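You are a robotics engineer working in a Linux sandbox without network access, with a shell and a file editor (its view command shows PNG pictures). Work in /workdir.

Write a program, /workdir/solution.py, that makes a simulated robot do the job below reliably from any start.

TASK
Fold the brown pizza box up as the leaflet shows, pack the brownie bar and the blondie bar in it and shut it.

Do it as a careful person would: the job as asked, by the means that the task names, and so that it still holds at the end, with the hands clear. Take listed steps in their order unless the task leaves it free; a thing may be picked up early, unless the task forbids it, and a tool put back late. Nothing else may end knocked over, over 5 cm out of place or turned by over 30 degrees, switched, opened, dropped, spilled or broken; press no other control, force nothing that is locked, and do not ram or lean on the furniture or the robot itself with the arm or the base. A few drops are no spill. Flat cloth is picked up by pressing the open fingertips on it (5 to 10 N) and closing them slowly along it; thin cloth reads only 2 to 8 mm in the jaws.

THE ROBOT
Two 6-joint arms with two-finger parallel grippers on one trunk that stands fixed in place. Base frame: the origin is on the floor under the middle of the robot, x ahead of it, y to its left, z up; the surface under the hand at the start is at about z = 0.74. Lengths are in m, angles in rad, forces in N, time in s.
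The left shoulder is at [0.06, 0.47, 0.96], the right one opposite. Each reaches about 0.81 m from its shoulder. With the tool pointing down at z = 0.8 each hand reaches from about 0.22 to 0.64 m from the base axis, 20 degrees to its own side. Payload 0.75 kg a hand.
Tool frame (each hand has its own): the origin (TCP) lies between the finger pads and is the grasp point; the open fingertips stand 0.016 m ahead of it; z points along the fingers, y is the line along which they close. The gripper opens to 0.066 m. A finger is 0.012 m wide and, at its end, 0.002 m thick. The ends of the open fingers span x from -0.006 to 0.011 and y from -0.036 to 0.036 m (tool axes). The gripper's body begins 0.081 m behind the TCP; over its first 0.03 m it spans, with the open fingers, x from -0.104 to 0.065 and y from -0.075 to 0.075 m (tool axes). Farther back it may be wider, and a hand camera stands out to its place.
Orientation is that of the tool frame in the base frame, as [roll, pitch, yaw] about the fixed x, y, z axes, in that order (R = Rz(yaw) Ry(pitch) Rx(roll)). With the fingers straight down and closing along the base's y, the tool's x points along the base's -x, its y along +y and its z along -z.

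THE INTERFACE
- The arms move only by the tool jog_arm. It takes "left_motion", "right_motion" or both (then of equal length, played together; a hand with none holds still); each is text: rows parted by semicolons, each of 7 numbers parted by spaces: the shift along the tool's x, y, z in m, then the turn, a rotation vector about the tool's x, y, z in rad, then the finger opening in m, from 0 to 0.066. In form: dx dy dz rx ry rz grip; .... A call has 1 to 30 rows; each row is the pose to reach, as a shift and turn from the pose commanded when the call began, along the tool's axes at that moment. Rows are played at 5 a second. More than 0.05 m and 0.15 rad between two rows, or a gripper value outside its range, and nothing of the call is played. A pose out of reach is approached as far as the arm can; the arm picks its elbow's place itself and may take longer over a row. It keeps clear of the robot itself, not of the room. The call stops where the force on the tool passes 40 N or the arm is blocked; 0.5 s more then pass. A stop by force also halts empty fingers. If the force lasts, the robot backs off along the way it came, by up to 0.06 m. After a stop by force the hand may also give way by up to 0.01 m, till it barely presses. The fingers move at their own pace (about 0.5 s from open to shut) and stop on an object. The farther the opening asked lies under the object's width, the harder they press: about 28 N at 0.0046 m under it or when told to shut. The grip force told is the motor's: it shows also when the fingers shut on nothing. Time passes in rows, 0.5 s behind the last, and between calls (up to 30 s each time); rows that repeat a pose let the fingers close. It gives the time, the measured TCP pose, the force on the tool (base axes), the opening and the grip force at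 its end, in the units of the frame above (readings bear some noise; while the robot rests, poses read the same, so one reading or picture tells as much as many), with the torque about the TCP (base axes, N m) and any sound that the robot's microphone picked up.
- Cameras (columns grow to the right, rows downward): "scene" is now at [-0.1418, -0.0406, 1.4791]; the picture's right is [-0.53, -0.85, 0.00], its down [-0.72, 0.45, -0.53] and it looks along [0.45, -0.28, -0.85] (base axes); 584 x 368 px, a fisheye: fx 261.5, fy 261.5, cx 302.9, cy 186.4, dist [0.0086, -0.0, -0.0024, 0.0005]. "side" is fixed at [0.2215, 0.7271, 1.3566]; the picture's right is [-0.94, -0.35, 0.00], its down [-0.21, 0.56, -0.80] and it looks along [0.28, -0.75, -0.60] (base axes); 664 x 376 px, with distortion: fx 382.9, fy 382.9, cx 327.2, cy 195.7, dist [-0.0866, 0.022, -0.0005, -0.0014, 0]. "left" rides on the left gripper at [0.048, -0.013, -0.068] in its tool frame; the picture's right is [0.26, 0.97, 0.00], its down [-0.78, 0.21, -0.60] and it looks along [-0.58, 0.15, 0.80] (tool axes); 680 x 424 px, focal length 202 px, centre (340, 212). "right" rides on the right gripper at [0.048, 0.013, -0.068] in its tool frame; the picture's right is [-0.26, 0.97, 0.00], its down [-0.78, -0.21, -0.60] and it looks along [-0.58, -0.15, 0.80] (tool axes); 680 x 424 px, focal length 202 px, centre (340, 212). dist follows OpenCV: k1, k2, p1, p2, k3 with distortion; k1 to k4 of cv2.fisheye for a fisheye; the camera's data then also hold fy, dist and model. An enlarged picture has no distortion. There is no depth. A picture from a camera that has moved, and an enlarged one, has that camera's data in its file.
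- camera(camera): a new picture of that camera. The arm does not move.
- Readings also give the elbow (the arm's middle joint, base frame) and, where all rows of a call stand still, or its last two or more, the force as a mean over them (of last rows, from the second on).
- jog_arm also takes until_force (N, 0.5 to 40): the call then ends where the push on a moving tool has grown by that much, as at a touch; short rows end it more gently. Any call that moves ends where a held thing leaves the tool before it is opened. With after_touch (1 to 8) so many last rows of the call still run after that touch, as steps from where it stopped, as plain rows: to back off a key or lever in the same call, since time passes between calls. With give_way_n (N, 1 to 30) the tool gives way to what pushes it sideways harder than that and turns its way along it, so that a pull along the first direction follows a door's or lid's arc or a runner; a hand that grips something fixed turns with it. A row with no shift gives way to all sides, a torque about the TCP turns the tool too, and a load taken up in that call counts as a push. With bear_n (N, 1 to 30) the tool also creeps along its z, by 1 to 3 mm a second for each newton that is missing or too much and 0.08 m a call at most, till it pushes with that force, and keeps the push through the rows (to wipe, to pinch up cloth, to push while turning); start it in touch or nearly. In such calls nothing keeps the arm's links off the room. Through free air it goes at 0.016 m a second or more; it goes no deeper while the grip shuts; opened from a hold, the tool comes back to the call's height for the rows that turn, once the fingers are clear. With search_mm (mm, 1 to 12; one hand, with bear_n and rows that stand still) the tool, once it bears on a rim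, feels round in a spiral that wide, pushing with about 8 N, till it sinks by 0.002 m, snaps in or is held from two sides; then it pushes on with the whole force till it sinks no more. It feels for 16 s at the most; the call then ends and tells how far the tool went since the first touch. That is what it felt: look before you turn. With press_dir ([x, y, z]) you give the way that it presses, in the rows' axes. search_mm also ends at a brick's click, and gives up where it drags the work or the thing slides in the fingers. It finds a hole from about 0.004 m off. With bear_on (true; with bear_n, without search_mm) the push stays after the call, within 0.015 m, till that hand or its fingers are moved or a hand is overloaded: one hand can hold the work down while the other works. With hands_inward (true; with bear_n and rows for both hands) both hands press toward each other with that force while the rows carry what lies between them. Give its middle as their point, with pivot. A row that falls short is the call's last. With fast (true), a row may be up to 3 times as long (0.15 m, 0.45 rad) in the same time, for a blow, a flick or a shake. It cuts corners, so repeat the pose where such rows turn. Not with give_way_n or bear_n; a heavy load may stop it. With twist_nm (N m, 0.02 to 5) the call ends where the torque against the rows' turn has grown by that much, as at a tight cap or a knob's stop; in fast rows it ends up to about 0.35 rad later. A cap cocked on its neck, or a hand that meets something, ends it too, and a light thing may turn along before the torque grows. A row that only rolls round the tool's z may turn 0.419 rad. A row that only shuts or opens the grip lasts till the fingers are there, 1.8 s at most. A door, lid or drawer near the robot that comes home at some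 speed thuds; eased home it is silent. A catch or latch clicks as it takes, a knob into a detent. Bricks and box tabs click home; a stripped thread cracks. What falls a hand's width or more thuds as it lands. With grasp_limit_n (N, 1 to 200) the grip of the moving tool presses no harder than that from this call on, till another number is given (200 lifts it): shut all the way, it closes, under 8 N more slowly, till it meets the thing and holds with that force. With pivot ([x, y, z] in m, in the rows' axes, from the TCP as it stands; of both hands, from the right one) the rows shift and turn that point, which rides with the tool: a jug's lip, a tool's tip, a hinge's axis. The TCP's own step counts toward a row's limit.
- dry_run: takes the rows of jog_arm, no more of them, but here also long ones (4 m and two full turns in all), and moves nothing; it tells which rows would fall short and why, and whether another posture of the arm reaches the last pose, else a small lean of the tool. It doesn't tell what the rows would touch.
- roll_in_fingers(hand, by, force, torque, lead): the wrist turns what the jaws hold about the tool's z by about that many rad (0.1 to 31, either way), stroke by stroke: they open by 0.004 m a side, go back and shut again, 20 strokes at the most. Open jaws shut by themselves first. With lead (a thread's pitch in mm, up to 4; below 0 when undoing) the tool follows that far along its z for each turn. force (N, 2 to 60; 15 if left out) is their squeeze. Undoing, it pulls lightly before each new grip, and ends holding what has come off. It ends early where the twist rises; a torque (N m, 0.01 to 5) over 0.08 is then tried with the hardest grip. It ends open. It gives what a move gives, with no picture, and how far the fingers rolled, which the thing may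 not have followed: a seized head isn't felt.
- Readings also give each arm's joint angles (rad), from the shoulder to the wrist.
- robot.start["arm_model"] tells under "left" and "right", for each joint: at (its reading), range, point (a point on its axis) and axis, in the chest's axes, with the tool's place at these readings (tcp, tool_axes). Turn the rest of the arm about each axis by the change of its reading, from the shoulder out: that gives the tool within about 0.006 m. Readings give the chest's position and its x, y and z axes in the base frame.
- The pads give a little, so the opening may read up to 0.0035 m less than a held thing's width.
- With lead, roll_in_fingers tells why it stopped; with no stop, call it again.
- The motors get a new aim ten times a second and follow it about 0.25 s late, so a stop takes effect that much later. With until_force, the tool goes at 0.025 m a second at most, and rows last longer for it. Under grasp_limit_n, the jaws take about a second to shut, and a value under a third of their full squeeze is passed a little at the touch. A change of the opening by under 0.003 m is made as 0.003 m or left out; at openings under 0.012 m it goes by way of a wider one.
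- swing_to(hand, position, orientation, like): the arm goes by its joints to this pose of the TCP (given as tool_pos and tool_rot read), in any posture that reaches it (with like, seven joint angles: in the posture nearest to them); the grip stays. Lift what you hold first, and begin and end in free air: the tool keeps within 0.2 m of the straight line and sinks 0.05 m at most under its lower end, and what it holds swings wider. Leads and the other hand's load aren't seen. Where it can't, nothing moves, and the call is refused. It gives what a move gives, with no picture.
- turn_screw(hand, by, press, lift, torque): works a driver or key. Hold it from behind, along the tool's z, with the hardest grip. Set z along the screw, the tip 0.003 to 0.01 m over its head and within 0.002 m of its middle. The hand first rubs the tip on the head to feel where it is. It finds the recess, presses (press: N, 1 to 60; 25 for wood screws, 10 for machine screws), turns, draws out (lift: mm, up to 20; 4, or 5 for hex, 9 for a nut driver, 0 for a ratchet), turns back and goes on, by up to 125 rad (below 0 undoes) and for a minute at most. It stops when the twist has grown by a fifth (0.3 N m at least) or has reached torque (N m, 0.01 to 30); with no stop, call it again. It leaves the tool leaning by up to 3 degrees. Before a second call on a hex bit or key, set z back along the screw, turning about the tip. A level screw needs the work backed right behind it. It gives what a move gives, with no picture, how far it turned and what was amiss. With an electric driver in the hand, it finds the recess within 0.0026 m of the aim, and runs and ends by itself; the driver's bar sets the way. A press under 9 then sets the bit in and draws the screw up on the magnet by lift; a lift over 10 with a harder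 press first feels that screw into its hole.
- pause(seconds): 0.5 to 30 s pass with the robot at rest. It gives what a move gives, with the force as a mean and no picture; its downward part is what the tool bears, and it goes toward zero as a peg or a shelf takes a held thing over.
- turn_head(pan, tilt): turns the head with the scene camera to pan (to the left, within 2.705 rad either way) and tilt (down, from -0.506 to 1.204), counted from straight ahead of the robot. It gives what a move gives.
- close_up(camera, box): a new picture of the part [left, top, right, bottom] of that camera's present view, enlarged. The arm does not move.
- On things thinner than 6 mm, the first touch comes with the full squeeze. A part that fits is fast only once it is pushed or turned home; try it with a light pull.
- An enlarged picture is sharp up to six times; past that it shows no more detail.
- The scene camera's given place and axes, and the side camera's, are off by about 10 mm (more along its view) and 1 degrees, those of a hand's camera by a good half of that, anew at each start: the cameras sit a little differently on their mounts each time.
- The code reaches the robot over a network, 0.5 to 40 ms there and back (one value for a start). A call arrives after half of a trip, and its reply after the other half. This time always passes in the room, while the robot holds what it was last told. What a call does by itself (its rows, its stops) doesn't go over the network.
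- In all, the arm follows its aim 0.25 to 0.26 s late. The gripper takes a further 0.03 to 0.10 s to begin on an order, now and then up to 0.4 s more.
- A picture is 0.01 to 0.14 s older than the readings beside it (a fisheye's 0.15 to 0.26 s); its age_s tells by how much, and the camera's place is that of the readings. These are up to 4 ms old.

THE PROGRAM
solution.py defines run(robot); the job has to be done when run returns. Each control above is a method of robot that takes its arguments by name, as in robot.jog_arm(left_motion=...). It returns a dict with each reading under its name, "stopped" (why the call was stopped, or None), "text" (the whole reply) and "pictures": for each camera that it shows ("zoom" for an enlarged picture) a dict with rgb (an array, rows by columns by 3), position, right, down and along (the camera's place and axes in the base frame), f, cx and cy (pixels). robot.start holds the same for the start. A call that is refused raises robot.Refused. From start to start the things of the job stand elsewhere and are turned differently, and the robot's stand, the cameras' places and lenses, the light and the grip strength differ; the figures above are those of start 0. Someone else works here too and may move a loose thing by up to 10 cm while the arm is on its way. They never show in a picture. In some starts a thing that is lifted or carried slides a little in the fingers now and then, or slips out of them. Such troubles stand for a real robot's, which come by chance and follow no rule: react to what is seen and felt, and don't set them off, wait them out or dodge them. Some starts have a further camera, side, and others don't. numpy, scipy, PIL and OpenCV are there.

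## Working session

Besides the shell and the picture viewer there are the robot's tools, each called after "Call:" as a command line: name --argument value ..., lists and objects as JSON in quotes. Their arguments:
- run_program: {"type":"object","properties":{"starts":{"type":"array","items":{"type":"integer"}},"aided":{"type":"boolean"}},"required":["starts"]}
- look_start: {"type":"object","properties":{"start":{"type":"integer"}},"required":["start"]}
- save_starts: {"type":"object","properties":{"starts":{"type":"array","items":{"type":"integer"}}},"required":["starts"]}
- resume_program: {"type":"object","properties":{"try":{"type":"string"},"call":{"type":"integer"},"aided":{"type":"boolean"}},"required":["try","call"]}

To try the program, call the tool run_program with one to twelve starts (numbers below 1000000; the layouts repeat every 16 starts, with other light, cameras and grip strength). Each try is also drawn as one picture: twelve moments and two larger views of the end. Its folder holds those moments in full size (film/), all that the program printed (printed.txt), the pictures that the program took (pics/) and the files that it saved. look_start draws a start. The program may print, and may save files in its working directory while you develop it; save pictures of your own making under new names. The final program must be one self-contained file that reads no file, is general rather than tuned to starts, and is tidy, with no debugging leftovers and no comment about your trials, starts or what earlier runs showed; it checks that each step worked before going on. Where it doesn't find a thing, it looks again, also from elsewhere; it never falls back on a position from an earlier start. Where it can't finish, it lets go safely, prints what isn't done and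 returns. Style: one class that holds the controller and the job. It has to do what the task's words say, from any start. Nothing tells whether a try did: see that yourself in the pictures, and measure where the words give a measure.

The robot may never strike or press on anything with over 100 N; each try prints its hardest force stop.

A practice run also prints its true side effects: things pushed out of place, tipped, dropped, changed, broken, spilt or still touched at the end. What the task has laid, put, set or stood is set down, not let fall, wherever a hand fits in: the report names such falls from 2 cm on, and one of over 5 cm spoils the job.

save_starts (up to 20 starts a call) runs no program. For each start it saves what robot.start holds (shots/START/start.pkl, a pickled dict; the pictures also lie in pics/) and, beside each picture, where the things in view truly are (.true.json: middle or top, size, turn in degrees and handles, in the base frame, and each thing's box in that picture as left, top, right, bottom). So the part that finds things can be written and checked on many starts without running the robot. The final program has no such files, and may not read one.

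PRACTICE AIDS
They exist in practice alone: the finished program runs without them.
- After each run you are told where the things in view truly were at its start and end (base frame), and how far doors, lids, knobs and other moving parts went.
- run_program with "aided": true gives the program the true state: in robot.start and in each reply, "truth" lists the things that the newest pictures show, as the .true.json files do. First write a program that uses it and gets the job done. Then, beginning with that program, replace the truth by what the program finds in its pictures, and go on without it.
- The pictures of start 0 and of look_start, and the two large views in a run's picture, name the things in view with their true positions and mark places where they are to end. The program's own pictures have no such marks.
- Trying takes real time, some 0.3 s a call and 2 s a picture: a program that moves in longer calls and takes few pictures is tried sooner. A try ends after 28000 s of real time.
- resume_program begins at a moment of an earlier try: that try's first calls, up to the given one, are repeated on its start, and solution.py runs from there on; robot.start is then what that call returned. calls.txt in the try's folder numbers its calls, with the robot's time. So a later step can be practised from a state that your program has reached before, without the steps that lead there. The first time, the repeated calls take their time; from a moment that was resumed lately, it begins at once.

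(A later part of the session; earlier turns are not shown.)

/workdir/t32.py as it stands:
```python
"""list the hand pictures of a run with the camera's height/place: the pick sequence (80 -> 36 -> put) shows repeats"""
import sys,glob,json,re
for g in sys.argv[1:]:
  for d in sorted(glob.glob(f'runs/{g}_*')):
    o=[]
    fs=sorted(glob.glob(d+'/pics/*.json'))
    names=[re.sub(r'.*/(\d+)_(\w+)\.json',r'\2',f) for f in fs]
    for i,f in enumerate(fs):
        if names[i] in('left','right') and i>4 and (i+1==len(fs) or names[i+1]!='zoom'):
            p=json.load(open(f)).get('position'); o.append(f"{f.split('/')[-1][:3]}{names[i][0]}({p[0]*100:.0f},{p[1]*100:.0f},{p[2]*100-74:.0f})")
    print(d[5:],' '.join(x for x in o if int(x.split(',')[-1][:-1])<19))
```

```bash
cd /workdir && grep -n "def holds_bar" -A 14 solution.py; grep -n "def play" -A 48 solution.py; grep -n "def pick_bar" -A 30 solution.py; sed -n '350,376p' runs/088_start175/calls.txt
```

```text
1416:    def holds_bar(self, arm):
1417-        return arm is self.carrier and self.opening(arm) > 15
1418-
1419-    def pick_bar(self, name, place, planner):
1420-        """Grips a bar gently across its middle and lifts it; returns the planner's way of moving it, with
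1421-        the fingertips' height above the bar's underside."""
1422-        height, arm = 80, None
1423-        for _ in range(12):
1424-            if height > 40:
1425-                plan = planner(place)
1426-                if not plan:
1427-                    raise Setback(f'the {name} bar is out of reach')
1428-                if arm and arm is not plan.arm:
1429-                    self.park(arm)
1430-            point, axes = self.in_box(place)
412:    def play(self, **options):
413-        """Plays the queued rows of both arms together. A call ends early where the jaws lose something or an
414-        arm falls short; the rows then go on from there."""
415-        shortfalls = 0
416-        while moving := [arm for arm in self.arms if arm.rows]:
417-            count = min(30, max(len(arm.rows) for arm in moving))
418-            reply = self.call('jog_arm', **{arm.name + '_motion': self.motion(arm, count) for arm in moving}, **options)
419-            if lost := re.search(r'row (\d+).*held thing', reply['stopped'] or ''):
420-                for arm in self.arms:
421-                    arm.rows = arm.rows[int(lost[1]) - 1:] or arm.rows[-1:] or [(arm.sent, arm.grip, arm.sent - arm.aim)]
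422-                    self.rejoin(arm, self.joints(arm) - JOINT_SAG)
423-            elif reply['stopped']:
424-                for arm in self.arms:
425-                    self.restart(arm)
426-                raise Setback(reply['stopped'])
427-            else:
428-                short = dict(re.findall(r'(left|right) hand out of reach.*?row (\d+)', reply['text']))
429-                played = min([count, *map(int, short.values())])
430-                for arm in moving:
431-                    (arm.sent, _, lead), arm.rows = arm.rows[:played][-1], arm.rows[played:]
432-                    if arm.name in short:
433-                        self.rejoin(arm, self.joints(arm) + lead)
434-                        shortfalls += 1
435-                if shortfalls > 5:
436-                    raise Setback('an arm cannot go its way')
437-
438-    def settle(self, *arms, tries=2):
439-        """Plays the rows, which end in free air, and corrects what the arms fell short by."""
440-        def miss(arm, goal):
441-            return np.linalg.norm(self.pose(arm, TIP)[0] - self.pose(arm, TIP, goal)[0])
442-
443-        pending = [(arm, arm.aim) for arm in arms]
444-        for _ in range(tries):
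445-            for arm, goal in pending:
446-                self.queue(arm, goal, arm.grip, NONE)
447-            self.play()
448-            for arm, goal in pending:
449-                reached = self.joints(arm)
450-                arm.sent, arm.aim = arm.sent + reached - goal, reached
451-            pending = [(arm, goal) for arm, goal in pending if miss(arm, goal) > 1.5]
452-        if any(miss(arm, goal) > 40 for arm, goal in pending):
453-            raise Setback('an arm is off its course')
454-
455-    def facing(self, arm, fingers, closing):
456-        """Tool axes with the jaws along that line and the camera on the shoulder's side."""
457-        axes = tool_axes(fingers, closing)
458-        return axes if axes[:, 0] @ self.homeward(arm) > 0 else axes @ turn(Z, 180)
459-
460-    def homeward(self, arm):
1419:    def pick_bar(self, name, place, planner):
1420-        """Grips a bar gently across its middle and lifts it; returns the planner's way of moving it, with
1421-        the fingertips' height above the bar's underside."""
1422-        height, arm = 80, None
1423-        for _ in range(12):
1424-            if height > 40:
1425-                plan = planner(place)
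1426-                if not plan:
1427-                    raise Setback(f'the {name} bar is out of reach')
1428-                if arm and arm is not plan.arm:
1429-                    self.park(arm)
1430-            point, axes = self.in_box(place)
1431-            self.travel(plan.arm, point + height * Z, axes @ plan.take, grip=OPEN, height=height if arm is plan.arm else 90)
1432-            arm = plan.arm
1433-            self.settle(arm)
1434-            seen = self.find_bar(self.hand_view(arm), name, place, 180, 1.5)
1435-            if seen is None:
1436-                place, height, arm = self.spot_bar(name), 80, None
1437-                continue
1438-            change = seen - place
1439-            change[2] = (change[2] + 90) % 180 - 90
1440-            place = place + change
1441-            if np.linalg.norm(change) > (40 if height > 40 else 10):
1442-                height = 80
1443-            elif height > 40:
1444-                height = 36
1445-            elif self.grip_bar(place, plan):
1446-                return plan
1447-            else:
1448-                height = 80
1449-        raise Setback(f'the {name} bar could not be picked up')
350 731.4 s jog_arm
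351 732.4 s turn_head
352 733.5 s pause
353 733.5 s camera
354 737.5 s jog_arm
355 738.2 s jog_arm
356 738.2 s camera
357 739.8 s jog_arm
358 740.5 s jog_arm
359 740.5 s camera
360 742.2 s jog_arm
361 742.9 s jog_arm
362 743.6 s jog_arm
363 746.5 s jog_arm
364 748.1 s jog_arm
365 752.2 s jog_arm
366 753.9 s jog_arm
367 755.8 s jog_arm
368 757.7 s jog_arm
369 758.4 s jog_arm
370 760.7 s jog_arm
371 760.8 s camera
372 760.8 s close_up
373 760.9 s camera
374 765.3 s jog_arm
375 766.2 s jog_arm
376 772.4 s jog_arm
```

```bash
cd /workdir && grep -n -i -E "truth|aided|open\(|imwrite|imread|pickle|\.save|debug|trial|practice|start [0-9]|TODO|print\(" solution.py; echo ---; grep -n -E "^class |^def |^import |^from " solution.py; echo ---; python3 -c "import ast;ast.parse(open('solution.py').read());print('parses')"; for d in runs/087_* runs/088_*; do cmp -s $d/solution.py solution.py || echo differs $d; done; echo checked; python3 t32.py 087
```

```text
1689:                print(f'Not done ({trouble}):', ', '.join(what for what, _, _ in stages[number:]))
1694:            print(f'The hands could not be parked ({trouble}).')
---
6:import itertools
7:import re
8:from types import SimpleNamespace
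10:import cv2
11:import numpy as np
12:from scipy.ndimage import gaussian_filter1d, map_coordinates
13:from scipy.optimize import least_squares
14:from scipy.spatial import cKDTree
15:from scipy.spatial.transform import Rotation
93:class Setback(Exception):
97:def sin(degrees):
101:def cos(degrees):
105:def unit(vector):
109:def dot(first, second):
113:def spin(vector):
118:def turn(axis, degrees):
122:def spin_of(matrix):
126:def tool_axes(fingers, closing):
133:def forward(joints, sign):
146:def inverse(point, axes, sign, near):
161:def project(view, points):
174:def moved(view, shift, rotation):
179:def is_robot(red, blue):
184:def sample(image, pixels):
190:def hinge_of(name):
196:def carried_by(name):
202:def panel_poses(box, angles):
214:def edge_points(poses):
220:def sweep(name, first, last):
225:def blank_map():
233:def blank_edges():
253:def blank_panel(places):
259:def first_panel(poses, eye, points):
271:def peaks(scores, offsets, floor):
277:def across(pixels, ahead, seen):
283:class PizzaBoxPacker:
1697:def run(robot):
---
parses
checked
087_start160 015l(29,18,17) 017l(30,8,15) 031r(26,-13,16) 033r(35,-7,15) 355r(23,-29,16) 357r(24,-29,11) 370r(34,1,16) 378r(47,-27,16) 381r(48,-28,11)
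087_start161 015l(26,17,17) 017l(29,6,15) 031r(24,-12,16) 033r(35,-7,15) 360r(26,-30,15) 363r(27,-30,11) 377r(34,1,15) 385r(46,-37,15) 387r(46,-37,11)
087_start162 015l(30,19,17) 017l(30,9,15) 031r(25,-13,16) 033r(35,-7,15) 358r(25,-32,15) 361r(25,-32,11) 375r(34,1,15) 383r(39,-31,15) 386r(39,-32,11)
087_start163 015l(27,17,17) 017l(29,7,15) 031r(29,-16,16) 033r(37,-8,15) 046r(43,-12,16) 050r(43,-12,11) 064r(52,-23,16) 074r(54,-12,14) 077r(55,-12,9) 126l(28,18,17) 128l(30,8,15) 141r(25,-12,17) 143r(35,-6,16) 464r(52,-23,16) 466r(52,-23,12) 480r(34,1,16) 484r(36,1,16) 487r(36,1,12) 502r(33,1,16) 510r(59,-28,16) 513r(59,-29,11)
087_start164 015l(29,19,17) 017l(30,8,15) 031r(26,-14,16) 033r(35,-7,15) 358r(23,-32,16) 360r(24,-32,11) 373r(35,1,16) 381r(43,-29,15) 384r(43,-29,11)
087_start165 015l(29,18,17) 017l(30,8,15) 031r(25,-13,17) 033r(35,-7,15) 370r(34,-30,16) 373r(34,-30,11) 388r(34,1,16) 397r(39,-32,16) 400r(39,-33,11) 407r(33,-35,16) 409r(33,-35,11)
087_start166 015l(30,19,17) 017l(30,9,15) 031r(28,-15,16) 033r(36,-8,15) 367r(25,-32,15) 370r(25,-32,11) 383r(34,2,15) 391r(41,-34,15) 394r(41,-35,11)
087_start167 015l(27,18,16) 017l(29,7,15) 031r(27,-14,16) 033r(36,-7,15) 386r(23,-32,16) 388r(24,-32,11) 402r(34,1,16) 410r(45,-29,15) 413r(45,-29,11)
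087_start168 015l(27,17,17) 017l(29,7,15) 031r(24,-12,16) 033r(34,-7,15) 368r(29,-31,16) 371r(29,-31,11) 385r(36,1,16) 393r(51,-35,16) 396r(52,-32,11) 399r(53,-30,16) 402r(52,-30,11)
087_start169 015l(26,17,17) 017l(29,7,15) 031r(29,-16,16) 033r(37,-8,15) 046r(45,-13,16) 050r(45,-13,11) 064r(53,-22,16) 104l(27,17,17) 107l(29,6,15) 119r(26,-13,16) 122r(36,-7,16) 416r(53,-22,16) 419r(53,-22,11) 433r(35,-5,16) 441l(56,17,14) 444l(56,17,10)
087_start170 015l(31,20,17) 017l(30,9,15) 031r(27,-15,16) 033r(36,-7,15) 358r(25,-30,16) 361r(25,-30,11) 374r(34,2,16) 382r(47,-26,16) 385r(47,-27,12)
087_start171 015l(27,18,17) 017l(29,7,15) 031r(26,-14,16) 033r(35,-7,15) 370r(30,-33,16) 372r(30,-33,11) 385r(34,1,16) 393r(49,-34,16) 396r(49,-35,11) 403r(41,-37,16) 406r(41,-38,11)
```

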